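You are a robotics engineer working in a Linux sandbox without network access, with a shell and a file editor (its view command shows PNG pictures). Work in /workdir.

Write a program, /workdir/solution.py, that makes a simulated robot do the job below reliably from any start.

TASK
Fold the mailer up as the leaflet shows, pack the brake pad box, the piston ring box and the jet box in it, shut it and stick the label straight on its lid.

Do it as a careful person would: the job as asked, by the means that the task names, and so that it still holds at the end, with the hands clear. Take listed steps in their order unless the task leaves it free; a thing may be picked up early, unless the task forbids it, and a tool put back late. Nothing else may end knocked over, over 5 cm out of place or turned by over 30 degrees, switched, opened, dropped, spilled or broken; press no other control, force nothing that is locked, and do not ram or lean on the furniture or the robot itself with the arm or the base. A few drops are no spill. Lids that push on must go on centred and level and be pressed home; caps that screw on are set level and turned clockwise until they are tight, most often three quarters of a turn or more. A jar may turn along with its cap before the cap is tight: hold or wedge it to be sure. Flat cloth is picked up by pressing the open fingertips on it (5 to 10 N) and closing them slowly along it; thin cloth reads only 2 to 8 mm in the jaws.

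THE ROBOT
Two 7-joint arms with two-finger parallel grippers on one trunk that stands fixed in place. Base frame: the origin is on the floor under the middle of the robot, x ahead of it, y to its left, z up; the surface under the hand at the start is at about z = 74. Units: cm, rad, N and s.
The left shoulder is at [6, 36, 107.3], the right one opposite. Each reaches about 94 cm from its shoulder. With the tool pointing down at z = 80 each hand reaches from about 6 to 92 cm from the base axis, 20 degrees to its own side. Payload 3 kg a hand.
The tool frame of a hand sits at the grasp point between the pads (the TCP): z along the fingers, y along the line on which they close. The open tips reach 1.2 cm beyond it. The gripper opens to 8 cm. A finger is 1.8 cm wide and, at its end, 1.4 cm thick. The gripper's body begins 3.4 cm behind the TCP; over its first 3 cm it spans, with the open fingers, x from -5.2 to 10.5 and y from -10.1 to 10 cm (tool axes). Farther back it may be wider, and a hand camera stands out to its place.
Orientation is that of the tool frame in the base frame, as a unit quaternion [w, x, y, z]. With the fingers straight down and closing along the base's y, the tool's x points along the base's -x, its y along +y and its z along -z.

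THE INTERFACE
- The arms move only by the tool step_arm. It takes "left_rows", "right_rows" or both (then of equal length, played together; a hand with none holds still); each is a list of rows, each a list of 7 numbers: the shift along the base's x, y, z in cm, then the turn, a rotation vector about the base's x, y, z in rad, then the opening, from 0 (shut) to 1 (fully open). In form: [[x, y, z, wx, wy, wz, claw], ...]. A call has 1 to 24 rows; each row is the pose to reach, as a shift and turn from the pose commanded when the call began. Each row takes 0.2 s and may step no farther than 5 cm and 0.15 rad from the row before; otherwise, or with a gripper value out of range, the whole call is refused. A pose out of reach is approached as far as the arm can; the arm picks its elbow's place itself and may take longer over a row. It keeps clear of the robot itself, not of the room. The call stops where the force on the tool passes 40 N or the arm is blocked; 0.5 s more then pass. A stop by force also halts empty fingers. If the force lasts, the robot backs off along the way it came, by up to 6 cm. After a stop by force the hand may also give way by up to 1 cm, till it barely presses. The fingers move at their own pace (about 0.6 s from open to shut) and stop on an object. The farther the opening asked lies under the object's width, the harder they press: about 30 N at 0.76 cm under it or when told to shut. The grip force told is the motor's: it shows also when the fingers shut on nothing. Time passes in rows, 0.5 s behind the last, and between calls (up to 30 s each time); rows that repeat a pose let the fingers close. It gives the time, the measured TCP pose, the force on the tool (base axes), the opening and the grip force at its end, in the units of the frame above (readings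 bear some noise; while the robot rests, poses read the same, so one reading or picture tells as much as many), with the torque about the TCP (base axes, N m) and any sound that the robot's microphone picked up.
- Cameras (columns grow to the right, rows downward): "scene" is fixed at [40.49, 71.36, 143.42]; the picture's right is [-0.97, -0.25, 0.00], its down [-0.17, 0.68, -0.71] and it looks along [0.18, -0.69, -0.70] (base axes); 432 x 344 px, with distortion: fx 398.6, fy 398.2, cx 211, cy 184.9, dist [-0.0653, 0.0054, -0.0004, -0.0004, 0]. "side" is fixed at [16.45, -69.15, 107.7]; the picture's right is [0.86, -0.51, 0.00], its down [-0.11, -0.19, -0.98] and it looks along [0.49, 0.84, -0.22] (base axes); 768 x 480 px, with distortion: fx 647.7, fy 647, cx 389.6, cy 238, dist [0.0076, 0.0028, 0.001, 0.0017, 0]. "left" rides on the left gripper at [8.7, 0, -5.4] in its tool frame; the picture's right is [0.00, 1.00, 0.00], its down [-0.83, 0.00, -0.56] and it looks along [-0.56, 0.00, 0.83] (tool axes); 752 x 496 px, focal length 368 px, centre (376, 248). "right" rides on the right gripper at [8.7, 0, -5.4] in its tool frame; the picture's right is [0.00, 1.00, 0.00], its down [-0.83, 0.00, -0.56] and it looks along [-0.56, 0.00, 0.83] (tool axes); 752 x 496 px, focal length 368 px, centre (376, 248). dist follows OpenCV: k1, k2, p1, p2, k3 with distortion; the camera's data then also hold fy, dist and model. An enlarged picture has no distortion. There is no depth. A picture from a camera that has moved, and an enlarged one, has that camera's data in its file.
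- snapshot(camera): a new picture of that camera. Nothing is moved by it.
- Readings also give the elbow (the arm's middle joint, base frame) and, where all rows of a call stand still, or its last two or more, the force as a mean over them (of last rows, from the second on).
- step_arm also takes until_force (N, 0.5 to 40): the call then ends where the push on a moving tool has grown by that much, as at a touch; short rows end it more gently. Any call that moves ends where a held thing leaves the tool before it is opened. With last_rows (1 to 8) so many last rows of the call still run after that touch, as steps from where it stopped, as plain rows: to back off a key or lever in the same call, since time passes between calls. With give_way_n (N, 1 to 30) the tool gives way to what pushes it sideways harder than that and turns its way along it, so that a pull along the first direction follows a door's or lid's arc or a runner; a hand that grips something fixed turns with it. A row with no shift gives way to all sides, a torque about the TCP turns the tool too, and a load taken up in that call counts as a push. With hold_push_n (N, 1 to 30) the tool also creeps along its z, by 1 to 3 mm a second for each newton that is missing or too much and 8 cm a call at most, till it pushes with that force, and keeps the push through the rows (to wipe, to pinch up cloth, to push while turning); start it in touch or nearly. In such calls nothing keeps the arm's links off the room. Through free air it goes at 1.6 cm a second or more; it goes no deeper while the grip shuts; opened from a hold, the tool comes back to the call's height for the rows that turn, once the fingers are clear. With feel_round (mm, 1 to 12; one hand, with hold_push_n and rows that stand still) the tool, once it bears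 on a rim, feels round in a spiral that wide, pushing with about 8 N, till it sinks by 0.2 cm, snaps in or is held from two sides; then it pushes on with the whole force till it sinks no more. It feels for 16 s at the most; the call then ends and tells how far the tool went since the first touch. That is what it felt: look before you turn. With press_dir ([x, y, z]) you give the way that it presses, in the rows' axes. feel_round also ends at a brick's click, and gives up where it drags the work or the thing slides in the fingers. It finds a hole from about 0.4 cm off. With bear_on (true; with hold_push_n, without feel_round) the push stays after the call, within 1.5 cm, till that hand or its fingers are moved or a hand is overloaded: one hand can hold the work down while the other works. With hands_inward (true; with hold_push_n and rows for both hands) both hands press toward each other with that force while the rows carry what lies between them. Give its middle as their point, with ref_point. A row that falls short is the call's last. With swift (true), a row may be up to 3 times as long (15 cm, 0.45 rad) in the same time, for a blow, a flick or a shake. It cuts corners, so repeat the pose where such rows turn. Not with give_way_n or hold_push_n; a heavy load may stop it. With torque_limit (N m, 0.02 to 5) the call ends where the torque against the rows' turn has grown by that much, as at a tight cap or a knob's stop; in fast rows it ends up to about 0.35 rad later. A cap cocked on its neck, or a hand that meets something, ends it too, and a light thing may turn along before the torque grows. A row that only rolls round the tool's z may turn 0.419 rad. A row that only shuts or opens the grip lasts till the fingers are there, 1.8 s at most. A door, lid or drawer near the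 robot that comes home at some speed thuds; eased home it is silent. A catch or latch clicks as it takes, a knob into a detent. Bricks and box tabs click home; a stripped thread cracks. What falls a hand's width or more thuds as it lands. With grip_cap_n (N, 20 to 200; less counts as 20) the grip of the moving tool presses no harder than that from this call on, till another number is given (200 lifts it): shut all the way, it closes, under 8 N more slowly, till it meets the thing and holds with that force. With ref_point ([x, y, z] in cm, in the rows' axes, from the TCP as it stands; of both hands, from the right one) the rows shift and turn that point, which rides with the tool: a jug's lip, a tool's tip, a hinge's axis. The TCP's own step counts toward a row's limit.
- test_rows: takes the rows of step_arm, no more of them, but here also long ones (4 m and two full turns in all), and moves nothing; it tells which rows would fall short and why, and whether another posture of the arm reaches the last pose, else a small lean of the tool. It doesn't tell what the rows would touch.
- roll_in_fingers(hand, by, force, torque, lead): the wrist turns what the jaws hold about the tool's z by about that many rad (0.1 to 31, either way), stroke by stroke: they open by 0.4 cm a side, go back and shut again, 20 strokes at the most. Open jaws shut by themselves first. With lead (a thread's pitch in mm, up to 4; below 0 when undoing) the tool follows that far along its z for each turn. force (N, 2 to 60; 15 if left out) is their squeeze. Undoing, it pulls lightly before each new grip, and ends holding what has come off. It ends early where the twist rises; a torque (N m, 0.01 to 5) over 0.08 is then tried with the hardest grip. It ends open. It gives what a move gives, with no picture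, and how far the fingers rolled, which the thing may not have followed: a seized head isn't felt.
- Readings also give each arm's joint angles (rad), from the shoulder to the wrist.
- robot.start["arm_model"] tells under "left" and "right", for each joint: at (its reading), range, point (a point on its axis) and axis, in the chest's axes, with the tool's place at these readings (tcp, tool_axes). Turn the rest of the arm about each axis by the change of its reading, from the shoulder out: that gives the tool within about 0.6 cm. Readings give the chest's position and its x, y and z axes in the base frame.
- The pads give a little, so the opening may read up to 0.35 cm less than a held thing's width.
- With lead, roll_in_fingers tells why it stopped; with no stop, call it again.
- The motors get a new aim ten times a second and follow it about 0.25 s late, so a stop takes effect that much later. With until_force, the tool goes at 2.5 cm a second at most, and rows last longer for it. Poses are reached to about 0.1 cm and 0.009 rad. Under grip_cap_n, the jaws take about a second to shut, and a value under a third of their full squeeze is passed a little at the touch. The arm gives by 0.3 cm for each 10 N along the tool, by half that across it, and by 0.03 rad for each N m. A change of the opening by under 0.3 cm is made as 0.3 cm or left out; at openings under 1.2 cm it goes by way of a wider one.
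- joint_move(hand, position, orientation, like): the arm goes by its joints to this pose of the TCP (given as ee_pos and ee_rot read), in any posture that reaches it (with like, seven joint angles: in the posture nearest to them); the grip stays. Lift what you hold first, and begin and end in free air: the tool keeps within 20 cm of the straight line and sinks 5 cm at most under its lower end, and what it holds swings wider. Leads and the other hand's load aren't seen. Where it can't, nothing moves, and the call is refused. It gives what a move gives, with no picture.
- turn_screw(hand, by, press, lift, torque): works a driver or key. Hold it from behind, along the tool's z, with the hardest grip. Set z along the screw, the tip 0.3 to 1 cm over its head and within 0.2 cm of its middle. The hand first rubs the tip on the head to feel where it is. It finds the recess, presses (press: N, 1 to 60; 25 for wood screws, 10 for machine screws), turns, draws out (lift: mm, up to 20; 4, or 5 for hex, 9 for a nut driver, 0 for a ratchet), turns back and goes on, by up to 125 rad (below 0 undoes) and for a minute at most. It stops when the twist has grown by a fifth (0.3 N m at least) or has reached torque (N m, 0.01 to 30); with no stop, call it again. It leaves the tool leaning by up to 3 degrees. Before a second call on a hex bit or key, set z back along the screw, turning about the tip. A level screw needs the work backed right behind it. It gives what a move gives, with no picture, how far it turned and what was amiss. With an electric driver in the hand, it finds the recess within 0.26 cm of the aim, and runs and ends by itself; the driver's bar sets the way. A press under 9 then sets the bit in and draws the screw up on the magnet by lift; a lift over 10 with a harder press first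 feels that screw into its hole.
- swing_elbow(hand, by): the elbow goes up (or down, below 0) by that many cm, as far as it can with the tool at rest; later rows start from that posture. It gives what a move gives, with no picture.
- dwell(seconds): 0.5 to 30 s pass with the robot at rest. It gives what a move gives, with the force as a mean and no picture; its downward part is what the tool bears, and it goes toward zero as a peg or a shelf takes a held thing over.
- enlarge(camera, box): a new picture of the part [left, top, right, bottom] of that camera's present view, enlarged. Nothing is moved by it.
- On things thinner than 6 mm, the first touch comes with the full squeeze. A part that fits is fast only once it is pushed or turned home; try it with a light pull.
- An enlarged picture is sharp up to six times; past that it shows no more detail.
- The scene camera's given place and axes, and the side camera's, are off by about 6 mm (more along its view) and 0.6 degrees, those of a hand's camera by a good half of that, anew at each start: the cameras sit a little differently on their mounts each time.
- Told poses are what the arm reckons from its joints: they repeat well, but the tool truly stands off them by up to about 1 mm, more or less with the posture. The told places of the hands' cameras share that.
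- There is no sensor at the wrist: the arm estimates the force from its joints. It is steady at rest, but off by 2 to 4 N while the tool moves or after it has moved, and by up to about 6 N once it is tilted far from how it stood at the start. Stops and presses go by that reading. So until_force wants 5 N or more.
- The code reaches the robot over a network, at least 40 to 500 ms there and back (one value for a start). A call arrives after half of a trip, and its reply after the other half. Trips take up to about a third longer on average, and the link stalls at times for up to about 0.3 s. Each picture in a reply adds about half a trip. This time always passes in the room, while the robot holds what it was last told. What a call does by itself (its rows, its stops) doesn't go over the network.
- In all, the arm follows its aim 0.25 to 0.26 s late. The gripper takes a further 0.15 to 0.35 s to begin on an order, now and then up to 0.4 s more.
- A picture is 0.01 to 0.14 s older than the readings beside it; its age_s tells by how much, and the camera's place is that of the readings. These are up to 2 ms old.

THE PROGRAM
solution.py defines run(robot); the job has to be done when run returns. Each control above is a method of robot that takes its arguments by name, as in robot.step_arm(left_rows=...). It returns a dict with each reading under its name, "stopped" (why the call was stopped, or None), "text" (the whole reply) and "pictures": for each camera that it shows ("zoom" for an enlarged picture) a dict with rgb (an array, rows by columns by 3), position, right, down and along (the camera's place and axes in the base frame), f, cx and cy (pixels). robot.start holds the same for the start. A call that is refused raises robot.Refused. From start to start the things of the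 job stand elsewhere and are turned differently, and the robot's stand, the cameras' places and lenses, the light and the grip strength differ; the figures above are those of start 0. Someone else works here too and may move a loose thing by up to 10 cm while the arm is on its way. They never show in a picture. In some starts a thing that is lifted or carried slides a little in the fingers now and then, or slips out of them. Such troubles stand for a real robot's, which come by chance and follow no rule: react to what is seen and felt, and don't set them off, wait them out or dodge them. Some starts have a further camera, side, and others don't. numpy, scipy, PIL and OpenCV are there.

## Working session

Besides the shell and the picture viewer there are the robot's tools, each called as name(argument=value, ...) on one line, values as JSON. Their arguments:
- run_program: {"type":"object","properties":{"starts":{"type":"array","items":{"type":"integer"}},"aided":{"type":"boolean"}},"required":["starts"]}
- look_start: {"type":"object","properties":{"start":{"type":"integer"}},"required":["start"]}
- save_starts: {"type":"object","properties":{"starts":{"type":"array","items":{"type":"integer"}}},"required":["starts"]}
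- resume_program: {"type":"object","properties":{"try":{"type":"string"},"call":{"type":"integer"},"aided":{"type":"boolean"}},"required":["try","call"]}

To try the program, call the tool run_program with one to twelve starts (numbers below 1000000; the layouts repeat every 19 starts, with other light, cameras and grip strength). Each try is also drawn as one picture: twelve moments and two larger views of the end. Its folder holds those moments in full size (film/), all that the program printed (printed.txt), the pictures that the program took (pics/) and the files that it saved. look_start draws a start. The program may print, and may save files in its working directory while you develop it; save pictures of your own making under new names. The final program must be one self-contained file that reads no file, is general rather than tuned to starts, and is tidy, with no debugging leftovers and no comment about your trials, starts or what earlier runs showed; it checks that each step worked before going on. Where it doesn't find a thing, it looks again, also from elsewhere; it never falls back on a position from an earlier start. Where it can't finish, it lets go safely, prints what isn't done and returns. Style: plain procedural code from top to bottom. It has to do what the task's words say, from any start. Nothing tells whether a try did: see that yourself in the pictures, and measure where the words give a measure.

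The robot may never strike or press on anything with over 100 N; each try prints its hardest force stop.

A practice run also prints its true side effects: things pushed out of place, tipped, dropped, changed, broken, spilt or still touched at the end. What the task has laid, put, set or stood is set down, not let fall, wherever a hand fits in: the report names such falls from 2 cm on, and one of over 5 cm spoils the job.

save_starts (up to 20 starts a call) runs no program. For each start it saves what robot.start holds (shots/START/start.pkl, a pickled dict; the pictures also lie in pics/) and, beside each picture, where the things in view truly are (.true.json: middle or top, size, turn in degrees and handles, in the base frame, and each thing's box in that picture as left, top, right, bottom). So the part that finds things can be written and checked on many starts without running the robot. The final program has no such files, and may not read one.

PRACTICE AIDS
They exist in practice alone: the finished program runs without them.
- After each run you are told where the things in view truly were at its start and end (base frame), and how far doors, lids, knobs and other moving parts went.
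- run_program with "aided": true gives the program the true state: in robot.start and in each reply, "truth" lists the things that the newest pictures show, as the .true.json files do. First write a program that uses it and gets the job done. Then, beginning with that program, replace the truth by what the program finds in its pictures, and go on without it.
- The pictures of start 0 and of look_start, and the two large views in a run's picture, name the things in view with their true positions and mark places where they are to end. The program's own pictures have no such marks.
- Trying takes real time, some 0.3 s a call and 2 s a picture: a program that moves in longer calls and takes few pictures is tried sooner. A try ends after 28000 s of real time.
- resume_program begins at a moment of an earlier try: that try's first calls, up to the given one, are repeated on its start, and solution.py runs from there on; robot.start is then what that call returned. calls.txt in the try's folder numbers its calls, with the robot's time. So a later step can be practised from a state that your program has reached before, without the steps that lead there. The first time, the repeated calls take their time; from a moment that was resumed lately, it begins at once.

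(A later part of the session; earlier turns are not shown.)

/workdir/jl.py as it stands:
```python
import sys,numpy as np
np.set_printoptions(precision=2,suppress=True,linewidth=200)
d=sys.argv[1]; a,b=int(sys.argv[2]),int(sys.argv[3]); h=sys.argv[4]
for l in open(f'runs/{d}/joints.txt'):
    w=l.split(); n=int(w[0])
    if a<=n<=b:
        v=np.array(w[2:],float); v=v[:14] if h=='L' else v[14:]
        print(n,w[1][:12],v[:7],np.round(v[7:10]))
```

```bash
cd /workdir; cat src/e_pack.py src/f_shut.py src/x_exp.py src/z_dev.py build.py ed.py
```

```text
# ---------------------------------------------------------------- packing

# Where each box goes on the mailer's floor, and how far in front of its middle it is gripped.
SLOTS = {"brake pad box": (0.2, 3.6, 0.0), "jet box": (-2.75, -2.75, -0.2), "piston ring box": (2.4, -2.9, 1.9)}


def hand_blocks(width):
    """The hand as blocks in its own frame, each as lows and highs."""
    half = width / 2
    blocks = [((-2.1, -10.1, -5), (2.1, 10.1, -3.4)), ((-3.2, -10.1, -10), (3.2, 10.1, -5)), ((3, -2.2, -9.5), (10.5, 2.2, -3.5)),
              ((-5.2, -1.7, -8.5), (0, 1.7, -4.5)), ((-5, -5, -28), (5, 5, -10))]
    for side in (1, -1):
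        blocks += [((-0.9, side * half, -1.2), (0.9, side * (half + FINGER), TIP)),
                   ((-1, side * half, -3.4), (1, side * (half + 2.4), -1.2))]
    return np.sort(np.array(blocks, float), 1)


def clearance(frame, width, points):
    blocks = hand_blocks(width)
    outside = np.abs(apply(inverse(frame), points)[:, None] - blocks.mean(1)) - (blocks[:, 1] - blocks[:, 0]) / 2
    return float((np.linalg.norm(outside.clip(0), axis=2) + outside.max(2).clip(None, 0)).min())


def filled(frame, low, high, spacing=0.7):
    axes = [np.linspace(a, b, int((b - a) / spacing) + 2) for a, b in zip(low, high)]
    return apply(frame, np.stack(np.meshgrid(*axes), -1).reshape(-1, 3))


def leaflet_points(view):
    """Points in the leaflet, which shows as a large pale patch at the back and leans away from its foot."""
    level, cell = job["box"][2, 3], 0.5
    xs, ys = job["edge"][0, 3] + np.arange(30, 62, cell), np.arange(-20, 60, cell)
    redder, greener, brighter = colours(view, wood_colour(view))
    pale, seen = plan_view({**view, "pale": np.float32((redder + greener < -0.2) & (brighter > 0.6))}, "pale", shift(0, 0, level), xs, ys)
    count, parts, sizes, _ = cv2.connectedComponentsWithStats(np.uint8(seen & (pale > 0.5)))
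    wide = [k for k in range(1, count) if sizes[k, cv2.CC_STAT_WIDTH] * cell > 14]
    rows, columns = np.nonzero(np.isin(parts, wide))
    feet = [(xs[rows[columns == column].min()], ys[column]) for column in np.unique(columns)]
    points = [(x + 0.25 * height + back, y, level + height) for x, y in feet for height in range(1, 30, 2) for back in (0, 2, 4)]
    return np.array(points).reshape(-1, 3)


def obstacles(name, boxes, leaflet):
    points = [leaflet, filled(job["box"], (-6.3, -10, 0), (6.3, 10, RIM), 1.2), filled(job["box"], (5.5, -14.9, 7), (8.5, 14.9, 26), 1.2)]
    return np.vstack(points + [filled(frame, *corners(CARTONS[other])[[0, 6]]) for other, frame in boxes.items() if other != name])


def carton_grip(name, frame):
    """The hand on a box, so high that the box hangs well below the fingertips."""
    return frame @ tool((-SLOTS[name][2], 0, CARTONS[name][2] - 0.85 + TIP), -Z, -X)


def open_for(name):
    return CARTONS[name][1] + 1.2


def best_grip(name, boxes, leaflet):
    """Of the ways round in which a box fits its slot, the one that leaves the hand most room."""
    points, choices = obstacles(name, boxes, leaflet), []
    for angle in range(0, 360, 90 if CARTONS[name][0] == CARTONS[name][1] else 180):
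        frame = boxes[name] @ turn(Z, angle)
        roll = np.degrees(attitude(carton_grip(name, frame))[2])
        room = min(clearance(shift(0, 0, up) @ carton_grip(name, frame), open_for(name), points) for up in (0, 4, 8))
        if -100 < roll < 160:
            choices.append((min(room, 1.2) - abs(roll) / 900, frame))
    return max(choices, key=lambda choice: choice[0])


def park(hand):
    return in_box(tool((-2, 27 * hand, 24), -Z, hand * Y)), 8


def look_into_mailer(hand):
    """Look at the folded mailer from above, take up its true place and give the picture."""
    for reach in (3, 11, 11, 11):
        go({hand: in_box(tool((-4, 2 * hand, 30), (-sin(10), 0, -cos(10)), -X))})
        view = look(hand)
        frame, share = find_mailer(view, job["box"], reach)
        if share > 0.6:
            moved = np.linalg.norm(frame[:3, 3] - job["box"][:3, 3])
            job["box"] = frame
            if moved < 2.5:
                return view
    raise Failed("the folded mailer was not found")


def in_mailer(place):
    return bool(np.all(np.abs(apply(inverse(job["box"]), place)[:2]) < (HALF_DEPTH, HALF_WIDTH)))


def find_cartons(names):
    """Look over the table beside the mailer, from several places if need be, for the boxes and the leaflet."""
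    level, found, leaflet = job["box"][2, 3], {}, []

    def wanted(place):
        return not in_mailer(place) and 0 < place[0] - job["edge"][0, 3] < 56 and place[1] > job["box"][1, 3] - 15

    for x, y in ((11, 24), (0, 30), (18, 10), (18, 36)):
        go({LEFT: (in_box(tool((x, y, 40), -Z, -X)), 8)})
        view = look(LEFT)
        leaflet.append(leaflet_points(view))
        for name in names:
            fit = None if name in found else find_block(view, name, CARTONS[name], level, wanted)
            if fit and fit[1] < 0.35:
                found[name] = fit[0]
        if len(found) == len(names):
            break
    return found, np.vstack(leaflet)


def pick_carton(name, boxes, leaflet):
    """Look at a box closely and take it; whether the hand holds it."""
    level = job["box"][2, 3]
    grip = carton_grip(name, best_grip(name, boxes, leaflet)[1])
    go({LEFT: [shift(0, 0, 28) @ grip, shift(0, 0, 12) @ grip]})
    for _ in range(2):
        fit = find_block(look(LEFT), name, CARTONS[name], level, lambda place: np.linalg.norm(place - boxes[name][:3, 3]) < 4)
        if not fit or fit[1] > 0.35:
            go({LEFT: shift(0, 0, 16) @ aim[LEFT]})
            return False
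        boxes[name] = fit[0]
        grip = carton_grip(name, best_grip(name, boxes, leaflet)[1])
        go({LEFT: (shift(0, 0, 5) @ grip, 8)})
    note("hover", pic=False, xy=fit[0][:2, 3], yaw=yaw_of(fit[0]), misfit=fit[1])
    go({LEFT: (shift(0, 0, 1.6) @ grip, open_for(name))})
    if move({LEFT: grip}, step=0.4, until_force=8):
        set_jaws(LEFT, 0, grip_cap_n=20)
    for height in (4, 28):
        move({LEFT: shift(0, 0, height) @ grip}, step=height / 7 + 0.5, carrying=True)
    return holds(name)


def holds(name):
    return abs(opening(LEFT) - CARTONS[name][1]) < 0.6


def place_carton(name, push):
    """Lower the held box into its slot, leaning so that the hand's body dips between the walls, and push it back."""
    x, y, _ = SLOTS[name]
    look_into_mailer(LEFT)
    if not holds(name):
        return
    frame = shift(x, y, CARD + 1.15) @ turn(X, 9 * np.sign(y))
    grip = in_box(carton_grip(name, frame))
    back = -1.5 * job["box"][:3, 0]
    go({LEFT: [shift(*(back + 22 * Z)) @ grip, shift(*(back + 9 * Z)) @ grip, shift(0, 0, 7) @ grip]}, step=3)
    move({LEFT: grip}, step=0.5, until_force=8)
    go({LEFT: shift(*(push * job["box"][:3, 0])) @ aim[LEFT]}, step=0.2)
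    note("lowered")
    set_jaws(LEFT, CARTONS[name][1] + 0.6)
    go({LEFT: [shift(0, 0, 7) @ aim[LEFT], shift(*(back + 9 * Z)) @ grip]}, step=1.5)


def pack():
    """Put the boxes in one by one, in their order where there is room to grip them, until all are seen inside."""
    missing = list(CARTONS)
    for _ in range(8):
        boxes, leaflet = find_cartons(missing)
        if not boxes:
            break
        name = max((name for name in CARTONS if name in boxes), key=lambda name: min(0.1, best_grip(name, boxes, leaflet)[0]))
        note("chosen", pic=False, room=best_grip(name, boxes, leaflet)[0], leaf=len(leaflet))
        if pick_carton(name, boxes, leaflet):
            place_carton(name, 0.9 if missing == ["jet box"] else 0)
        set_jaws(LEFT, jaws[LEFT] or 8)
        view = look_into_mailer(LEFT)
        missing = [name for name in CARTONS if not find_block(view, name, CARTONS[name], job["box"][2, 3] + CARD, in_mailer)]
        if not missing:
            go({LEFT: park(LEFT)})
            return
    raise Failed("not packed: the " + " and the ".join(missing))


# ---------------------------------------------------------------- shutting

LID_AT = 6.4


def move_mailer_in():
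    """Slide the packed mailer to where both arms can work on its lid, well away from the feeder."""
    x, y, z = job["box"][:3, 3]
    place = upright(max(x, 46), max(y, job["label"][1, 3] + 30, -2), z, yaw_of(job["edge"]))
    if np.linalg.norm(place[:2, 3] - (x, y)) > 2.5:
        hold_front_wall(RIGHT)
        slide_mailer(RIGHT, place)
        let_go_of_front_wall(RIGHT)
        look_into_mailer(LEFT)
        go({LEFT: park(LEFT)})


def hold_flap(hand):
    """Pinch the tuck flap from above, near the wing that the other hand is going to fold."""
    grip = in_box(tool((LID_AT, -4 * hand, 21.7 + TIP), -Z, hand * Y))
    go({hand: [park(hand), shift(0, 0, 12) @ park(hand)[0], (shift(0, 0, 7) @ grip, 6)]})
    go({hand: grip}, step=1.0)
    go({hand: [(None, 1.3)] * 3})
    pinch(hand, 1, "the tuck flap")


def let_go_of_flap(hand):
    go({hand: [(None, 1.5), (None, 5), (None, 5), shift(0, 0, 8) @ aim[hand]]}, step=1.5)


def beside_lid(hand, front, rear, y):
    """A hand that comes in level from its side, with its pads at these places along the mailer."""
    return in_box(tool(((front + rear) / 2, y * hand, 13.6), (0, -hand * cos(8), -sin(8)), Z) @ shift(0, 0, -TIP)), rear - front


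def wing_way(hand):
    """One finger leads the wing round its crease while the other stays behind the lid."""
    way = []
    for angle in range(0, 161, 5):
        radius = np.interp(angle, (60, 130), (4.2, 2.9))
        front = LID_AT - radius * sin(angle) + 0.15 * cos(angle) + FINGER * np.clip((100 - angle) / 25, 0, 1)
        rear = max(front + 1.3, LID_AT + np.interp(angle, (110, 150), (1.4, 0.2)))
        way.append(beside_lid(hand, front, rear, WING_Y + radius * cos(angle) + 0.15 * sin(angle)))
    return way


def fold_wing(hand):
    outside, behind = (beside_lid(hand, 9.0, 10.3, y) for y in (18, 12.9))
    go({hand: [park(hand), (shift(*(4 * hand * job["box"][:3, 1] + 6 * Z)) @ outside[0], 1.3), outside]})
    go({hand: behind}, step=2)
    way = wing_way(hand)
    go({hand: way[:19]}, step=0.5)
    go({hand: way[19:]}, step=0.25)
    go({hand: beside_lid(hand, LID_AT - 0.8, LID_AT + 0.5, 6.0)})
    pinch(hand, 2, "a wing")


def release_wing(hand):
    go({hand: wing_way(hand)[:17:-1]}, step=0.4)
    go({hand: shift(*(5 * hand * job["box"][:3, 1])) @ aim[hand]}, step=1.5)
    go({hand: [shift(*(6 * hand * job["box"][:3, 1] + 8 * Z)) @ aim[hand], park(hand)]})
    note("wing set")


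def fold_wings():
    """Fold both wings in; the right hand stays on its wing and keeps the lid upright."""
    hold_flap(RIGHT)
    fold_wing(LEFT)
    wait(8)
    release_wing(LEFT)
    let_go_of_flap(RIGHT)
    go({RIGHT: [shift(0, 0, 12) @ park(RIGHT)[0], park(RIGHT)]})
    hold_flap(LEFT)
    fold_wing(RIGHT)
    let_go_of_flap(LEFT)


def lid_frame(lid):
    """The lid's frame when it has come this far from upright: x runs to the flap's crease, z out of its inner face."""
    return turn(Y, -lid, vec(HALF_DEPTH + 0.1, 0, 7.26)) @ shift(HALF_DEPTH + 0.15, 0, 7.26) @ turn(Y, -89)


def over_flap(hand, lid, flap, room=0.0, radius=4.2):
    """The hand across the flap's crease: one fingertip on the flap, the other this far off the lid."""
    across, along = vec(sin(33), 0, cos(33)), vec(-cos(33), 0, sin(33))
    touch = vec(12 + radius * cos(flap) + 0.15 * sin(flap), -2 * hand, radius * sin(flap) - 0.15 * cos(flap))
    pad = touch - across * FINGER * np.clip((65 - flap) / 20, 0, 1)
    width = max(1.3, (pad[2] + 0.15 + room) / cos(33))
    return in_box(lid_frame(lid) @ tool(pad - across * width / 2, along, hand * Y) @ shift(0, 0, -TIP)), width


def fold_flap(hand):
    behind = shift(*(1.5 * job["box"][:3, 0])) @ over_flap(hand, 0, 0)[0]
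    go({hand: [(shift(0, 0, 7) @ behind, 1.3), behind]})
    go({hand: [over_flap(hand, 0, flap, 1.5) for flap in range(0, 91, 5)]}, step=0.4)
    go({hand: [over_flap(hand, 0, flap, room) for flap, room in ((96, 1.5), (102, 1.2), (108, 0.8), (110, 0.4), (110, 0.2), (110, 0.2))]}, step=0.3)
    note("flap 110")


def lower_lid(hand):
    go({hand: [over_flap(hand, lid, 117, -0.2) for lid in range(2, 59, 2)]}, step=0.4)
    note("lid 58")
    go({hand: [over_flap(hand, lid, 117, -0.2) for lid in range(60, 67, 2)]}, step=0.4)
    note("lid 66")


def on_lid(hand, lid, tilt, width, radius=8.4):
    """The hand with its rear fingertip on the lid and the other out in front of it."""
    tip = apply(lid_frame(lid), (radius, -2 * hand, -CARD / 2))
    return in_box(tool(tip, (sin(tilt), 0, -cos(tilt)), hand * Y) @ shift(0, -hand * width / 2, -TIP)), width


def push_lid_down(hand):
    go({hand: [on_lid(hand, 67, 20, 5.0), on_lid(hand, 69, 10, 5.5), on_lid(hand, 72, 0, 6.2)]}, step=0.4, spin=0.05)
    go({hand: [on_lid(hand, lid, 0, 6.2) for lid in range(74, 87, 2)]}, step=0.3)
    move({hand: shift(0, 0, -1.5) @ aim[hand]}, step=0.1, until_force=12)
    note("lid down", z=aim[hand][2, 3] - TIP - 74)
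    wait(3)
    go({hand: shift(0, 0, 6) @ aim[hand]}, step=1)
    wait(1)
    note("lid free")
    go({hand: shift(0, 0, 8) @ aim[hand]})


def tab(tag, hand=RIGHT, pic=False):
    n = NAME[hand]
    if not DEV.get("notes", True): return
    o = state["robot"].enlarge(camera="scene", box=[0, 0, 432, 344]) if not pic else None
    if pic:
        note(tag, at=(0, 8.5 * hand, 1), r=7); T = DEV["truth"]
    else:
        T = {t["name"]: t for t in o.get("truth", [])}; save_ck(str(DEV["n"]))
    a, b, c = (T["mailer %s %s" % (n, k)]["now"] for k in ("outer wall", "wall top", "inner wall"))
    y = -7.07 * cos(a) - 0.69 * cos(a + b) - 7.18 * cos(a + b + c); z = 0.15 + 7.07 * sin(a) + 0.69 * sin(a + b) + 7.18 * sin(a + b + c)
    print("[%d] %s o%.1f t%.1f i%.1f tab y%.2f z%.2f | F%s w%.2f z%.2f clicks %d" % (DEV["n"], tag, a, b, c, y, z, np.round(force(hand)).astype(int), opening(hand), measured(hand)[2, 3] - TIP - 74, state["sounds"].count("click")))


def x_wing(hand):
    outside, behind = (beside_lid(hand, 9.0, 10.3, y) for y in (18, 12.9))
    go({hand: [park(hand), (shift(*(4 * hand * job["box"][:3, 1] + 6 * Z)) @ outside[0], 1.3), outside]})
    go({hand: behind}, step=2)
    way = wing_way(hand)
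    for k in range(0, 27, 3):
        go({hand: way[k:k + 3]}, step=0.5 if k < 18 else 0.25)
        note("w%d" % (5 * (k + 2)), at=(5, 0, 12), r=18)


def x_ear(hand):
    go({RIGHT: in_box(tool((1, -24, 18), -Z, -Y))})
    change_pin(RIGHT)
    way = [(in_box(p), width) for p, width in back_ear_way(hand)]
    above = shift(*(4 * hand * job["box"][:3, 1] + 14 * Z)) @ way[0][0]
    go({hand: [(in_box(tool((1, 24 * hand, 18), -Z, hand * Y)), 7), above, shift(0, 0, 3) @ way[0][0]]})
    go({hand: way[:2]}, step=1.0)
    for k in range(2, 29, 3):
        go({hand: way[k:k + 3]}, step=0.6)
        note("e%d" % (5 * (k - 3)), at=(3, 6, 3), r=18)


# ---------------------------------------------------------------- dev only
import pickle, base64, zlib, traceback
np.set_printoptions(precision=1, suppress=True, linewidth=200)
_print = print
def print(*a):
    with open("log.txt", "a") as f: _print(*a, file=f)
    if str(a[0]).startswith(("FAILED", "Not", "DONE")) or DEV.get("loud"): _print(*a)
DEV = {"n": 0, "ims": [], "cams": {}}
ABBR = {"front wall": "F", "back wall": "B", "lid": "lid", "tuck flap": "flap"}
for _s in ("left", "right"):
    for _k, _v in (("front ear", "fe"), ("back ear", "be"), ("outer wall", "o"), ("wall top", "t"), ("inner wall", "i"), ("lid wing", "w")):
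        ABBR[_s + " " + _k] = _s[0].upper() + _v


class Counter:
    def __init__(self, robot): self.r = robot; self.Refused = robot.Refused; self.start = robot.start
    def __getattr__(self, name):
        def call(**kw):
            out = getattr(self.r, name)(**kw); DEV["n"] += 1
            if name in ("step_arm", "joint_move", "swing_elbow"):
                with open("joints.txt", "a") as f:
                    _print(DEV["n"], traceback.extract_stack()[-4].name, *np.round(np.concatenate([out[h + k] for h in ("left", "right") for k in ("_joint angles", "_ee_pos", "_ee_rot")]), 3).tolist(), file=f)
                lines = [l for l in out["text"].split("\n") if l and not l.startswith(("clock", "left_", "right_", "chest", "left joints", "right joints", "truth"))]
                t = " ".join(lines)
                if (out["stopped"] and "until_force" not in kw) or any(w in t for w in ("short", "sound", "heard", "click", "thud")):
                    print("  #%d" % DEV["n"], (out["stopped"] or "")[:70], t.replace(out["stopped"] or "@", "").replace("; the commanded pose is now the measured one", "")[:200])
            return out
        return call


def note(tag, pic=True, at=(0, 0, 7), r=22, **kw):
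    if not DEV.get("notes", True): return
    robot = state["robot"]; name = DEV.get("cam", "side")
    c = DEV["cams"].get(name) or DEV["cams"]["scene"]; name = name if name in DEV["cams"] else "scene"
    p = apply(job["box"], at) - c["position"]; z = p @ c["along"]
    u = vec(c["cx"] + c["f"] * (p @ c["right"]) / z, c["cy"] + c["f"] * (p @ c["down"]) / z); s = r * c["f"] / z
    H, W = c["size"]; b = [max(0, u[0] - s), max(0, u[1] - s * .68), min(W, u[0] + s), min(H, u[1] + s * .68)]
    o = robot.enlarge(camera=name, box=[int(x) for x in b]); tr = o.get("truth", []); DEV["truth"] = {t["name"]: t for t in tr}
    txt = " ".join("%s=%.0f" % (ABBR.get(t["name"][7:], t["name"]), t["now"]) for t in sorted(tr, key=lambda t: t["name"]) if abs(t.get("now", 0)) > 1.5)
    txt = " ".join(w for w in txt.split() if w not in ("Li=98", "Ri=98", "Lo=90", "Ro=90", "Lt=81", "Rt=81", "Lbe=90", "Rbe=90", "Lfe=90", "Rfe=90", "F=90"))
    m = DEV["truth"].get("mailer")
    if m: txt += " M=%s" % np.array([*apply(inverse(job["box"]), m["centre"]), wrap(m["yaw"] + 90 - yaw_of(job["box"]), 180), m["tilt"]])
    if m and DEV.get("boxes"):
        F = upright(*m["centre"][:2], 74, yaw_of(job["box"]) + wrap(m["yaw"] + 90 - yaw_of(job["box"]), 180))
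        txt += " " + " ".join("%s%s" % (k[0], np.round(apply(inverse(F), DEV["truth"][k]["centre"]), 2).tolist()) for k in CARTONS if k in DEV["truth"] and in_mailer(DEV["truth"][k]["centre"]))
    print("[%d] %s: %s | L%s %.2f R%s %.2f" % (DEV["n"], tag, txt, np.round(force(LEFT)).astype(int), opening(LEFT), np.round(force(RIGHT)).astype(int), opening(RIGHT)),
          *["%s=%s" % (k, np.round(v, 2)) for k, v in kw.items()])
    save_ck(str(DEV["n"]))
    if pic:
        im = cv2.resize(np.ascontiguousarray(o["pictures"]["zoom"]["rgb"][:, :, ::-1]), (440, 300), interpolation=cv2.INTER_AREA)
        cv2.putText(im, "%d %s" % (DEV["n"], tag), (4, 16), 0, 0.55, (0, 255, 255), 1, cv2.LINE_AA)
        DEV["ims"].append(im); k = (len(DEV["ims"]) - 1) // 9; I = DEV["ims"][k * 9:]; I = I + [I[0] * 0] * (-len(I) % 3)
        cv2.imwrite("m%d.jpg" % k, np.vstack([np.hstack(I[i:i + 3]) for i in range(0, len(I), 3)]))


def run(robot):
    if RESUME:
        ck = pickle.loads(zlib.decompress(base64.b64decode(RESUME)))
        DEV.update(n=ck["n"], cams=ck["cams"]); begin(Counter(robot))
        job.update(ck["job"]); mount.update(ck["mount"]); aim.update(ck["aim"]); jaws.update(ck["jaws"]); pins.update(ck.get("pins", {}))
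    else:
        for k in ("side", "scene"):
            p = robot.start["pictures"].get(k)
            if p: DEV["cams"][k] = {**{q: np.array(p[q], float) for q in ("position", "right", "down", "along", "f", "cx", "cy")}, "size": p["rgb"].shape[:2]}
        begin(Counter(robot))
    DEV.update(OPTS)
    for name in STAGES:
        try: eval(name if "(" in name else name + "()")
        except (Failed, robot.Refused) as e:
            print("FAILED in", name, e, [f.lineno for f in traceback.extract_tb(e.__traceback__)][2:]); DEV["notes"] = True; note("failed"); return
        save_ck("".join(ch for ch in name.replace(" ", "2") if ch.isalnum() or ch in "_-"))


    print("DONE", DEV["n"])


def save_ck(name):
    pickle.dump(dict(n=DEV["n"], cams=DEV["cams"], job={k: v for k, v in job.items() if k != "survey"}, mount=mount, aim=aim, jaws=jaws, pins=pins), open("ck_%s.pkl" % name, "wb"))


def arms(tag=""):
    r = state["reply"]
    print(tag, *["%s j%s e%s f%s" % (n[0], np.round(r[n + "_joint angles"], 2).tolist(), np.round(r[n + "_elbow"]).astype(int), np.round(r[n + "_contact_force"]).astype(int)) for n in ("left", "right")])
import sys,glob,pickle,base64,zlib
# usage: build.py "stage1;stage2" [try ck] [opts]
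ALL='survey;locate_label;drag_to_edge;take_front_wall;crease_back_wall;fold_front_ears;fold_back_ears;raise_side_wall(RIGHT);roll_side_wall(RIGHT);let_go_of_wall(RIGHT);hold_front_wall(RIGHT);release_back_wall(LEFT);raise_side_wall(LEFT);roll_side_wall(LEFT);let_go_of_wall(LEFT);slide_back;let_go_of_front_wall(RIGHT);pack;move_mailer_in;fold_wings;fold_flap(LEFT);release_wing(RIGHT);lower_lid(LEFT);push_lid_down(LEFT);look_into_mailer(LEFT);go({LEFT:park(LEFT)});locate_label( );take_label;lay_label;press_label;check_label'.split(';')
def expand(t):
    if '..' not in t: return [t]
    a,b=t.split('..'); return ALL[ALL.index(a) if a else 0:ALL.index(b)+1 if b else None]
stages=[x for t in sys.argv[1].split(';') for x in expand(t)]; res=''; opts='{}'
rest=sys.argv[2:]
if rest and rest[-1].startswith('{'): opts=rest.pop()
if rest:
    raw=open(f'runs/{rest[0]}/ck_{rest[1]}.pkl','rb').read(); res=base64.b64encode(zlib.compress(raw)).decode(); print('resume',rest[0],'call',pickle.loads(raw)['n'])
src=''.join(open(f).read() for f in sorted(glob.glob('src/[a-x]_*.py')))+open('src/z_dev.py').read()
src+=f'\nSTAGES={stages!r}\nRESUME={res!r}\nOPTS={opts}\n'
compile(src,'solution.py','exec'); open('solution.py','w').write(src)
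def sub(f,a,b):
    f='src/'+f+'.py'; s=open(f).read(); assert s.count(a)==1,(f,a,s.count(a)); open(f,'w').write(s.replace(a,b))
def redef(f,name,new):
    import re
    f='src/'+f+'.py'; s=open(f).read(); m=re.search(r'^def '+name+r'\(.*?(?=^\S|\Z)',s,re.S|re.M); 
    m=re.search(r'^def '+name+r'\(.*?\n(?=\n\n\S|\Z)',s,re.S|re.M); assert m,name
    open(f,'w').write(s[:m.start()]+new.strip('\n')+'\n'+s[m.end():])
```

```bash
cd /workdir; cat src/b_vision.py src/b_vision2.py; cat conf.py; cat kin.py; ls; ls runs | tail -8; ls runs/065_start3
```

```text
# ---------------------------------------------------------------- pictures

FINGER_ROW = 0.68
MOUNT_ERROR = vec(0.3, 0.3, 0.3, 0.006, 0.006, 0.006)
mount = {LEFT: np.zeros(6), RIGHT: np.zeros(6)}


def make_view(hand, picture):
    axes = np.stack([picture["right"], picture["down"], picture["along"]], 1).astype(float)
    rgb = np.asarray(picture["rgb"], np.float32)
    return {"hand": hand, "told": pose(picture["position"], axes), "f": picture["f"],
            "centre": vec(picture["cx"], picture["cy"]) - 0.5, "rgb": rgb,
            "light": cv2.GaussianBlur(rgb @ np.float32([0.5, 0.4, 0.1]), (0, 0), 0.8) + 12}


def camera_pose(view, correction=None):
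    correction = mount[view["hand"]] if correction is None else correction
    return view["told"] @ pose(correction[:3], cv2.Rodrigues(correction[3:])[0])


def project(view, points, correction=None):
    local = apply(inverse(camera_pose(view, correction)), points)
    return view["centre"] + view["f"] * local[..., :2] / np.maximum(local[..., 2:], 1e-3)


def in_sight(view, pixels, margin=3):
    """Which pixels lie in the picture and above the hand's own fingers."""
    rows, columns = view["light"].shape
    return ((pixels[..., 0] > margin) & (pixels[..., 0] < columns - 1 - margin)
            & (pixels[..., 1] > margin) & (pixels[..., 1] < rows * FINGER_ROW))


def sample(image, pixels):
    pixels = np.asarray(pixels, np.float32)
    return cv2.remap(image, pixels[..., 0], pixels[..., 1], cv2.INTER_LINEAR, borderMode=cv2.BORDER_REPLICATE)


def plan_view(view, layer, frame, xs, ys):
    """The picture laid out on a plane, rows along its x, and the part that was in sight."""
    grid = np.stack([*np.meshgrid(xs, ys, indexing="ij"), np.zeros((len(xs), len(ys)))], -1)
    pixels = project(view, apply(frame, grid))
    return sample(view[layer], pixels), in_sight(view, pixels)


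def find_steps(view, pixels, normals, reach, either_way):
    """For each point, the way along its normal to the clearest step down in light, and that step."""
    offsets = np.arange(-reach - 1, reach + 1.01, 0.5)
    profile = sample(view["light"], pixels[:, None] + offsets[:, None] * normals[:, None])
    drop = (profile[:, :-4] - profile[:, 4:]) / profile.mean(1, keepdims=True)
    drop = np.where(either_way[:, None], np.abs(drop), drop)
    offsets = offsets[2:-2]
    best = (drop * (1 - 0.5 * (offsets / reach) ** 2)).argmax(1).clip(1, len(offsets) - 2)
    low, peak, high = (drop[np.arange(len(best)), best + k] for k in (-1, 0, 1))
    fine = (0.5 * (low - high) / np.minimum(low - 2 * peak + high, -1e-6)).clip(-1, 1)
    return offsets[best] + 0.5 * fine, peak


def fit_edges(views, model, guess, spread, reaches=(12, 8, 5, 3, 2), step=0.12):
    """Fit numbers to the edges in pictures.

    model(numbers, view) gives pixels on the edges, pixels a little farther along them, and which
    of them may be darker inside than outside. Returns the numbers and the share of edges found.
    """
    guess, spread = np.array(guess, float), np.array(spread, float)
    numbers, share = guess.copy(), 0.0
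    for reach in reaches:
        slopes, misses, weights = [], [], []
        for view in views:
            pixels, ahead, either_way = model(numbers, view)
            keep = in_sight(view, pixels, reach)
            if not keep.any():
                continue
            along = (ahead - pixels)[keep]
            normals = along[:, ::-1] * (-1, 1) / (np.linalg.norm(along, axis=1, keepdims=True) + 1e-9)
            miss, drop = find_steps(view, pixels[keep], normals, reach, either_way[keep])
            nudged = [model(numbers + 0.01 * nudge, view)[0] - pixels for nudge in np.diag(spread)]
            slopes.append(np.stack([100 * (n[keep] * normals).sum(1) for n in nudged], 1))
            misses.append(miss)
            weights.append(np.clip(drop / step, 0, 1) ** 2)
        if not slopes:
            return numbers, 0.0
        slope, miss, weight = np.vstack(slopes), np.concatenate(misses), np.concatenate(weights)
        change, rest = np.zeros(len(guess)), miss
        for scale in (reach, reach / 2, reach / 3, reach / 4):
            trust = 0.5 * weight / (1 + (rest / scale) ** 2) ** 2
            change = np.linalg.solve(slope.T @ (slope * trust[:, None]) + np.eye(len(guess)),
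                                     slope.T @ (trust * miss) - (numbers - guess) / spread)
            rest = miss - slope @ change
        numbers = numbers + change * spread
        share = float(np.mean((np.abs(rest) < 1.2) & (weight > 0.5)))
    return numbers, share


def outline_pixels(view, frame, outline, correction=None):
    """An outline of card as the camera sees it: where a cut edge faces the camera, the middle of it."""
    points, ways = outline
    eye = apply(inverse(frame), view["told"][:3, 3])
    facing = (np.cross(ways, Z) * (eye - points)).sum(1) > 0
    points = points - np.outer(facing, Z) * np.minimum(points[:, 2:], CARD) / 2
    return (project(view, apply(frame, points), correction), project(view, apply(frame, points + 0.1 * ways), correction),
            np.zeros(len(points), bool))


def search_outline(views, outline, level, window, cell, yaws):
    """Slide and turn the outline of a light shape over the pictures; the best place and its score."""
    points, ways = outline
    xs, ys = (np.arange(low, high, cell) for low, high in window)
    slope, count = np.zeros((2, len(xs), len(ys))), np.full((len(xs), len(ys)), 1e-6)
    for view in views:
        light, seen = plan_view(view, "light", shift(0, 0, level + points[0, 2]), xs, ys)
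        gradient = np.array(np.gradient(cv2.GaussianBlur(np.log(light), (0, 0), 1.5)))
        slope += seen * gradient / (np.hypot(*gradient) + 0.04)
        count += seen
    slope /= count
    best, radius = (-1.0, None), int(np.linalg.norm(points, axis=1).max() / cell) + 1
    for yaw in yaws:
        cells = np.round(apply(turn(Z, yaw), points)[:, :2] / cell).astype(int)
        inward = apply(turn(Z, yaw + 90), ways)
        score = 0
        for axis in (0, 1):
            kernel = np.zeros((2 * radius + 1, 2 * radius + 1))
            np.add.at(kernel, (radius - cells[:, 0], radius - cells[:, 1]), inward[:, axis] / len(points))
            score = score + fftconvolve(slope[axis], kernel, "same")
        i, j = np.unravel_index(score.argmax(), score.shape)
        if score[i, j] > best[0]:
            best = (score[i, j], upright(xs[i], ys[j], level, yaw))
    return best[1], best[0]


def fit_flat(views, frame, outline, reaches=(16, 12, 8, 5, 3, 2), glare=0.001):
    """Fit the place of a thing to the outline of parts that lie flat; with glare it may look that much larger."""
    def model(n, view):
        return outline_pixels(view, frame @ upright(n[0], n[1], 0, n[2]), (outline[0] * (1 + n[3]), outline[1]))

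    n, share = fit_edges(views, model, (0, 0, 0, 0), (3, 3, 6, glare), reaches)
    return frame @ upright(n[0], n[1], 0, n[2]), share


def calibrate(views, frame):
    """Fit the blank together with the way the two hand cameras really sit."""
    def model(n, view):
        correction = n[4:10] if view["hand"] == LEFT else n[10:]
        return outline_pixels(view, frame @ upright(*n[:4]), BLANK_OUTLINE, correction)

    n, share = fit_edges(views, model, np.zeros(16), [2, 2, 0.1, 4, *MOUNT_ERROR, *MOUNT_ERROR], (14, 10, 6, 4, 3, 2))
    mount[LEFT], mount[RIGHT] = n[4:10], n[10:]
    return frame @ upright(*n[:4]), share


def find_table_edge(views, frame):
    """The table's front edge as a frame on it, x pointing over the table: wood is browner than the floor."""
    xs, ys = np.arange(10, frame[0, 3] + 2, 0.1), frame[1, 3] + np.arange(-34, 34, 0.5)
    rise, count = np.zeros((len(xs) - 8, len(ys))), np.full((len(xs) - 8, len(ys)), 1e-6)
    grid = np.stack([*np.meshgrid(xs, ys, indexing="ij"), np.zeros((len(xs), len(ys)))], -1)
    local = apply(inverse(frame), grid)
    bare = (np.abs(local[..., 1]) > 16) & (local[..., 0] < -7) | (np.abs(local[..., 1]) > 25.5) | (local[..., 0] < -14)
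    for view in views:
        rgb, seen = plan_view(view, "rgb", shift(0, 0, frame[2, 3]), xs, ys)
        brown = cv2.GaussianBlur(np.log((rgb[..., 0] + 8) / (rgb[..., 2] + 8)), (0, 0), 1.5)
        valid = (seen & bare)[8:] & (seen & bare)[:-8]
        rise += valid * np.clip(brown[8:] - brown[:-8], -0.4, 0.4)
        count += valid
    rise /= count
    best = (-1.0, None)
    for yaw in np.arange(-20, 20.1, 0.5):
        rows = np.arange(len(rise))[:, None] - np.round((ys - frame[1, 3]) * np.tan(np.radians(yaw)) / 0.1).astype(int)
        score = (rise[rows.clip(0, len(rise) - 1), np.arange(len(ys))]).mean(1)
        if score.max() > best[0]:
            best = (score.max(), upright(xs[score.argmax() + 4], frame[1, 3], frame[2, 3], yaw))
    return best[1], best[0]


CARTONS = {"brake pad box": (7.8, 5.0, 1.8), "piston ring box": (5.2, 5.2, 1.6), "jet box": (4.2, 6.6, 1.7)}
LABEL = (8.5, 6.0, 0.0)
FEEDER_TOP = 7.5


def corners(size):
    return np.array([(x * size[0] / 2, y * size[1] / 2, z * size[2])
                     for z in (0, 1) for x, y in ((-1, -1), (1, -1), (1, 1), (-1, 1))])


def on_level(view, pixels, height):
    """The points at this height that these pixels show."""
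    camera = camera_pose(view)
    pixels = np.asarray(pixels, float)
    rays = np.concatenate([(pixels - view["centre"]) / view["f"], np.ones_like(pixels[..., :1])], -1) @ camera[:3, :3].T
    return camera[:3, 3] + rays * (height - camera[2, 3]) / np.minimum(rays[..., 2:], -1e-3)


def colours(view, wood):
    """How much redder than green, greener than blue and brighter than the table's wood each pixel is."""
    red, green, blue = np.moveaxis(np.log((cv2.GaussianBlur(view["rgb"], (0, 0), 0.9) + 4) / (wood + 4)), -1, 0)
    return red - green, green - blue, green


def wood_colour(view):
    red, green, blue = np.moveaxis(cv2.GaussianBlur(view["rgb"], (0, 0), 2) + 1, -1, 0)
    brown = (red > 1.05 * green) & (red < 1.6 * green) & (green > 1.25 * blue)
    brown[int(FINGER_ROW * len(brown)):] = False
    if brown.sum() < 500:
        return np.median(view["rgb"], (0, 1))
    darker = brown & (green < 1.35 * np.percentile(green[brown], 15))
    return np.median(view["rgb"][darker], 0)


def disc(pixels):
    return cv2.getStructuringElement(cv2.MORPH_ELLIPSE, (2 * int(pixels / 2) + 1,) * 2)


def colour_mask(view, name, scale):
    redder, greener, brighter = colours(view, wood_colour(view))
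    if name == "brake pad box":
        return (redder > 0.32) & (greener < -0.1)
    if name == "jet box":
        deep = cv2.medianBlur(np.uint8((greener > 0.4) & (brighter > 0) & (redder < 0.2)), 3)
        return (deep > 0) | (greener > 0.17) & (brighter > 0.8) & (redder < 0.1) & (cv2.dilate(deep, disc(3 * scale)) > 0)
    deep = cv2.morphologyEx(np.uint8(redder + greener < -1.15), cv2.MORPH_OPEN, disc(3))
    return (redder + greener < -0.8) & (cv2.dilate(deep, disc(5 * scale)) > 0)


def fit_block(view, blob, size, level):
    """Fit a block that stands at this level to the outline of a blob; its frame and the misfit in cm."""
    ways = np.array([(cos(a), sin(a)) for a in range(0, 360, 10)])
    reach = (blob @ ways.T).max(0)
    middle = on_level(view, (blob.max(0) + blob.min(0)) / 2, level + size[2] / 2)
    scale = view["f"] / np.linalg.norm(middle - view["told"][:3, 3])

    def misses(n):
        pixels = project(view, apply(upright(n[0], n[1], level, n[2]), corners(size)))
        return np.append((pixels @ ways.T).max(0) + n[3] - reach, n[3])

    best = min((least_squares(misses, (*middle[:2], yaw, 0), loss="soft_l1", x_scale=(1, 1, 10, 1), max_nfev=25)
                for yaw in (-60, 0, 60)), key=lambda fit: fit.cost)
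    return upright(*best.x[:2], level, wrap(best.x[2], 180)), np.sqrt(np.mean(best.fun ** 2)) / scale


def find_block(view, name, size, level, wanted=lambda place: True):
    """The frame of the thing of this name in a picture and its misfit, or None."""
    scale = view["f"] / (view["told"][2, 3] - level)
    mask = cv2.medianBlur(np.uint8(colour_mask(view, name, scale)), 3)
    mask = cv2.morphologyEx(mask, cv2.MORPH_CLOSE, disc(0.7 * scale))
    found = []
    for line in cv2.findContours(mask, cv2.RETR_EXTERNAL, cv2.CHAIN_APPROX_NONE)[0]:
        blob = cv2.convexHull(line)[:, 0].astype(float)
        flat = on_level(view, blob, level + size[2])
        if len(blob) > 3 and 0.6 < cv2.contourArea(np.float32(flat[:, :2])) / (size[0] * size[1]) < 2.5 and wanted(flat.mean(0)):
            found.append(fit_block(view, blob, size, level))
    return min(found, key=lambda fit: fit[1], default=None)


LABEL_OUTLINE = edge_points([corners(LABEL)[[0, 1, 2, 3, 0], :2]], 0.0, 0.25)


def find_label(view, level, window, yaws=range(-60, 61, 4)):
    """The frame of the label at this level, x along it, and the share of its outline that was found."""
    frame, _ = search_outline([view], LABEL_OUTLINE, level, window, 0.2, yaws)
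    frame, share = fit_flat([view], frame, LABEL_OUTLINE, (4, 3, 2), 0.02)
    return frame, share * in_sight(view, project(view, apply(frame, LABEL_OUTLINE[0]))).mean()


RIM = 7.45
RIM_OUTLINE = edge_points([corners((12.1, 0.9, 0))[[0, 1, 2, 3, 0], :2] + (0, 9.53 * side) for side in (LEFT, RIGHT)], RIM, 0.4)
FOOT_OUTLINE = edge_points([np.array([(-HALF_DEPTH - 0.15, 9.5), (-HALF_DEPTH - 0.15, -9.5)])], 0.1)


def fit_mailer(view, frame):
    """Fit the folded mailer to the tops of its side walls and the foot of its front wall."""
    points, ways = (np.vstack(parts) for parts in zip(RIM_OUTLINE, FOOT_OUTLINE))

    def model(n, view):
        place = frame @ upright(n[0], n[1], 0, n[2])
        return project(view, apply(place, points)), project(view, apply(place, points + 0.1 * ways)), points[:, 2] < 1

    n, share = fit_edges([view], model, (0, 0, 0), (1, 1, 4), (7, 5, 3, 2))
    return frame @ upright(n[0], n[1], 0, n[2]), share


def find_mailer(view, frame, reach):
    """Search for the folded mailer within this reach of where it was."""
    window = [(middle - reach - 14, middle + reach + 14) for middle in frame[:2, 3]]
    found, _ = search_outline([view], RIM_OUTLINE, frame[2, 3], window, 0.15, yaw_of(frame) + np.arange(-8, 9, 2) * reach / 3)
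    return fit_mailer(view, found)
import sys
from kin import *
np.set_printoptions(precision=2,suppress=True,linewidth=200)
NM=['up']*5+['elb']*2+['fore']*8+['wr']*2+['fl']*4
def show(d,n=None):
    rows=[l.split() for l in open(f'runs/{d}/joints.txt')]
    w=rows[-1] if n is None else [r for r in rows if int(r[0])==n][0]
    v=np.array(w[2:],float); q={1:v[:7],-1:v[14:21]}
    S={h:np.vstack([spheres(h,q[h]),np.c_[hand_pts(fk(h,q[h])[0]),np.zeros(30)]]) for h in q}; N=NM+['hand']*30
    D=np.linalg.norm(S[1][:,None,:3]-S[-1][None,:,:3],axis=2)-S[1][:,None,3]-S[-1][None,:,3]
    i,j=np.unravel_index(D.argmin(),D.shape)
    print(d,w[0],w[1],'gap %.1f'%D.min(),'L',N[i],np.round(S[1][i,:3]),'R',N[j],np.round(S[-1][j,:3]))
    for h in q: P=fk(h,q[h])[1]; print('   ','LR'[h<0],q[h],'tcp',np.round(fk(h,q[h])[0][:3,3]),'elbow',np.round(P[3]),'wrist',np.round(P[4]))
for a in sys.argv[1:]:
    d,*n=a.split(':'); show(d,int(n[0]) if n else None)
# offline kinematics (dev only)
import pickle, numpy as np, cv2
from scipy.spatial.transform import Rotation
_S=pickle.load(open('shots/0/start.pkl','rb'))
ARM={}
for h,n in ((1,'left'),(-1,'right')):
    m=_S['arm_model'][n]; T=np.eye(4); T[:3,:3]=np.array(m['tool_axes']).T; T[:3,3]=np.array(m['tcp'])+(0,0,107.3)
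    u,_,vt=np.linalg.svd(T[:3,:3]); T[:3,:3]=u@vt
    ax=np.array(m['axis']); ax/=np.linalg.norm(ax,axis=1,keepdims=True)
    ARM[h]=dict(at=np.array(m['at']),rng=np.array(m['range']),p=np.array(m['point'])+(0,0,107.3),ax=ax,T=T)
def fk(h,q):
    A=ARM[h]; R=np.eye(3); t=np.zeros(3); P=[]; W=[]
    for i in range(7):
        P.append(R@A['p'][i]+t); W.append(R@A['ax'][i])
        r=cv2.Rodrigues(A['ax'][i]*(q[i]-A['at'][i]))[0]; t=t+R@(A['p'][i]-r@A['p'][i]); R=R@r
    T=np.eye(4); T[:3,:3]=R@A['T'][:3,:3]; T[:3,3]=R@A['T'][:3,3]+t
    return T,np.array(P),np.array(W)
def ik(h,q,G,its=6,pull=0.25):
    A=ARM[h]; lo,hi=A['rng'].T; q=q.copy()
    for k in range(its+25):
        T,P,W=fk(h,q); e=np.r_[(G[:3,3]-T[:3,3])/20,cv2.Rodrigues(G[:3,:3]@T[:3,:3].T)[0][:,0]]
        if k>=its and np.abs(e).max()<2e-3: break
        J=np.vstack([np.cross(W,T[:3,3]-P).T/20,W.T])
        g=-0.3*np.array([0,0,q[2],0,0.3*q[4],0,0])+(np.clip(0.35-(q-lo),0,1)**2-np.clip(0.35-(hi-q),0,1)**2)*12
        free=np.ones(7)
        for _ in range(3):
            Jf=J*free; Ji=Jf.T@np.linalg.inv(Jf@Jf.T+2e-4*np.eye(6)); d=Ji@e
            if k<its: d=d+np.clip(pull*(np.diag(free)-Ji@Jf)@g,-.05,.05)
            d*=min(1,0.25/(np.abs(d).max()+1e-9))
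            bad=((q+d<lo)&(q<lo+1e-6))|((q+d>hi)&(q>hi-1e-6))
            if not (bad&(free>0)).any(): break
            free[bad]=0
        q=np.clip(q+d,lo,hi)
    return q,np.abs(e).max()*20
def seg(a,b,n): return a+(b-a)*np.linspace(0,1,n)[:,None]
def spheres(h,q):
    T,P,W=fk(h,q); tcp,(x,y,z)=T[:3,3],T[:3,:3].T; p7=tcp-21.1*z
    parts=[(seg(P[1],P[2],5),7),(seg(P[2],P[3],2),7),(seg(P[3],P[4],8),7),(seg(P[4],p7,2),6.5),(seg(p7-4*z,tcp-11*z,4),5.5)]
    return np.vstack([np.c_[p,np.full(len(p),r)] for p,r in parts])
def hand_pts(T):
    pts=[(x,y,z) for x in(-3,3) for y in (-10.1,-5,0,5,10.1) for z in(-3.4,-10)]+[(x,y,z) for x in (7,10.5) for y in(-2.2,2.2) for z in(-3.6,-7.4)]+[(-5.2,0,-4.5),(0,0,1.2)]
    return np.array(pts)@T[:3,:3].T+T[:3,3]
def arm_gap(qs):
    S={h:spheres(h,qs[h]) for h in qs}; H={h:np.c_[hand_pts(fk(h,qs[h])[0]),np.zeros(30)] for h in qs}
    def gap(a,b): return (np.linalg.norm(a[:,None,:3]-b[None,:,:3],axis=2)-a[:,None,3]-b[None,:,3]).min()
    return min(gap(S[1],S[-1]),gap(S[1],H[-1]),gap(H[1],S[-1]))
def platform_gap(h,q):
    T=fk(h,q)[0]; p=hand_pts(T); s=spheres(h,q)[7:]
    d=lambda p: np.hypot((p[:,0]-15).clip(0),(p[:,2]-74).clip(0))+np.maximum(p[:,0]-15,p[:,2]-74).clip(None,0)
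    return min(d(p).min(),(d(s)-s[:,3]).min())
def table_gap(h,q,edge):
    s=spheres(h,q)[7:]; s=s[s[:,0]>edge-5]
    return (s[:,2]-74-s[:,3]).min() if len(s) else 99
build.py
chk.py
conf.py
dry.py
e1.py
ed.py
geo.py
jl.py
kin.py
lay.pkl
lg.sh
lib0.py
load.py
mont.py
ortho.py
pics
runs
shots
solution.py
src
start0
summ.py
t_box.py
t_chk.py
t_col.py
t_draw.py
t_lab.py
t_lay.py
t_leaf.py
t_leaf2.py
t_leaf3.py
t_left.py
t_mail.py
t_pack.py
t_place.py
t_room.py
t_shift.py
t_shut.py
t_vis.py
v
vis0.py
061_start10
061_start16
061_start3
061_start9
062_start3
063_start9
064_start3
065_start3
calls.txt
ck_349.pkl
ck_360.pkl
ck_369.pkl
ck_375.pkl
ck_382.pkl
ck_391.pkl
ck_397.pkl
ck_402.pkl
ck_405.pkl
ck_407.pkl
ck_411.pkl
ck_415.pkl
ck_424.pkl
ck_428.pkl
ck_430.pkl
ck_433.pkl
ck_436.pkl
ck_441.pkl
ck_fold_flapLEFT.pkl
ck_fold_wings.pkl
ck_goLEFTparkLEFT.pkl
ck_locate_label2.pkl
ck_look_into_mailerLEFT.pkl
ck_lower_lidLEFT.pkl
ck_move_mailer_in.pkl
ck_push_lid_downLEFT.pkl
ck_release_wingRIGHT.pkl
ck_take_label.pkl
film
film.png
joints.txt
log.txt
m0.jpg
m1.jpg
pics
printed.txt
solution.py
```

```bash
cd /workdir; cat lg.sh; cut -c1-230 runs/065_start3/log.txt | tail -22; python3 jl.py 065_start3 436 441 L; python3 jl.py 065_start3 434 437 R
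```

```text
#!/bin/bash
# lg.sh RUN [n] : last lines of each start's log
for d in runs/$1_start*; do echo "== $d"; grep -v "blank:\|survey\|\] label:\|hover\|chosen\|opened\|\] fit\|pressed:" $d/log.txt | cut -c1-${3:-170} | tail -${2:-5}; done
[349] pinch the front wall: B=90 Li=90 Ri=90 Rt=89 M=[ 0.  -0.1  0.1 -0.5  0. ] | L[0 1 1] 8.00 R[1 1 0] 0.29
[360] pinch the tuck flap: B=90 Li=91 Lt=89 Rt=89 flap=2 M=[-0.1 -0.   0.   0.2  0. ] | L[-2  1  1] 8.00 R[ 0 -1  0] 0.29
[369] pinch a wing: B=90 Li=91 Lw=172 Lt=89 M=[ 0.4 -0.1  0.   0.2  0. ] | L[-2  2  3] 0.61 R[-1  0  0] 0.29
[375] wing set: B=90 Li=91 Lw=103 Lt=89 Rt=89 M=[ 0.4 -0.1  0.1  0.2  0. ] | L[ 1 -3  0] 8.00 R[0 1 0] 0.29
[382] pinch the tuck flap: B=90 Lw=103 Lt=89 Ri=91 Rt=89 M=[ 0.4 -0.1  0.   0.2  0. ] | L[-1  1  0] 0.29 R[ 1  0 -1] 8.00
[391] pinch a wing: B=90 Lw=103 Ri=91 Rw=172 Rt=89 M=[ 0.4 -0.   0.   0.2  0. ] | L[ 2 -2  2] 0.29 R[-3 -2  0] 0.61
[397] flap 110: B=90 Lw=103 Lt=89 Ri=91 Rw=172 Rt=89 flap=104 M=[ 0.6 -0.   0.  -0.8  0. ] | L[2 0 5] 5.22 R[-1 -4  0] 0.61
[402] wing set: B=90 Lw=103 Lt=89 lid=2 Ri=91 Rw=103 Rt=89 flap=105 M=[ 0.6 -0.   0.  -0.8  0. ] | L[1 1 4] 5.25 R[ 1  2 -1] 7.97
[405] lid 58: B=91 Lw=103 Lt=89 lid=58 Ri=91 Rw=103 Rt=89 flap=108 M=[ 0.7 -0.1  0.   0.2  0. ] | L[ 0 -2  2] 4.54 R[1 2 0] 7.97
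[407] lid 66: B=91 Lw=103 Lt=89 lid=66 Ri=91 Rw=103 Rt=89 flap=106 M=[ 0.9 -0.   0.   0.2  0. ] | L[-3 -1  3] 4.54 R[1 2 0] 7.97
[411] lid down: F=89 Lw=103 lid=91 Ri=91 Rw=103 Rt=89 flap=88 M=[ 0.3 -0.2  0.  -1.8  0. ] | L[-4  3  8] 6.14 R[1 1 0] 7.97 z=6.75
[415] lid free: F=89 Lw=103 Lt=89 lid=92 Ri=91 Rw=103 Rt=89 flap=88 M=[ 0.3 -0.2  0.  -1.8  0. ] | L[-1 -1 -1] 6.21 R[1 2 1] 7.97
[424] label: Li=91 Lw=103 Lt=89 M=[-0.1  0.   0.  -0.2  0. ] | L[ 0 -1 -1] 8.00 R[ 0  1 -1] 7.97 xy=[ 60.7 -41. ] yaw=29.07 share=1.0
[428] label bent: Li=91 Lw=103 Lt=89 M=[-0.1  0.   0.  -0.2  0. ] | L[-1  1  2] 8.00 R[-1  1 -1] 7.97
[430] label pinched: Li=91 Lw=103 Lt=89 M=[-0.1  0.   0.  -0.2  0. ] | L[0 0 2] 8.00 R[1 1 2] 0.03
[433] label lifted: Li=91 Lw=103 Lt=89 lid=92 M=[-0.1  0.   0.  -0.2  0. ] | L[0 2 2] 8.00 R[-1  0 -1] 0.03
[436] label over: B=91 F=89 Lw=103 Lt=89 lid=92 Ri=91 Rw=103 Rt=89 flap=88 M=[-0.1  0.   0.  -0.2  0. ] | L[-1  2  0] 8.00 R[-2  1  1] 0.03
  #440  left hand out of reach, approached as far as the arm can: row 2 (row 2: the arm would meet the other arm; short by 0.2 cm and 0.07 rad)
FAILED in lay_label a hand could not go its way [1474, 563]
[441] failed: B=91 F=89 Lw=103 lid=91 Ri=91 Rw=103 Rt=89 flap=88 M=[-0.1  0.   0.  -0.2  0. ] | L[0 2 0] 1.50 R[-2  1  1] 0.03
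437 go [ 0.96 -0.36 -0.7   2.63 -0.31  0.82 -1.09] [45. 25. 98.]
438 go [ 1.37  0.41 -0.89  2.05  0.43  0.92 -0.49] [56.  7. 94.]
439 go [ 1.63  0.8  -1.15  1.88  0.86  1.17  1.95] [54. -1. 91.]
440 go [ 1.7   0.97 -1.29  1.85  1.03  1.3   2.07] [53. -1. 91.]
434 go [ 0.39  0.03  0.34  2.52 -1.51  0.47  0.54] [44. -4. 92.]
435 go [ 0.57  0.2   0.31  2.54 -1.98  0.89  1.1 ] [44. -4. 88.]
437 go [ 0.59  0.33  0.31  2.52 -2.03  0.96  1.19] [43. -4. 83.]
```

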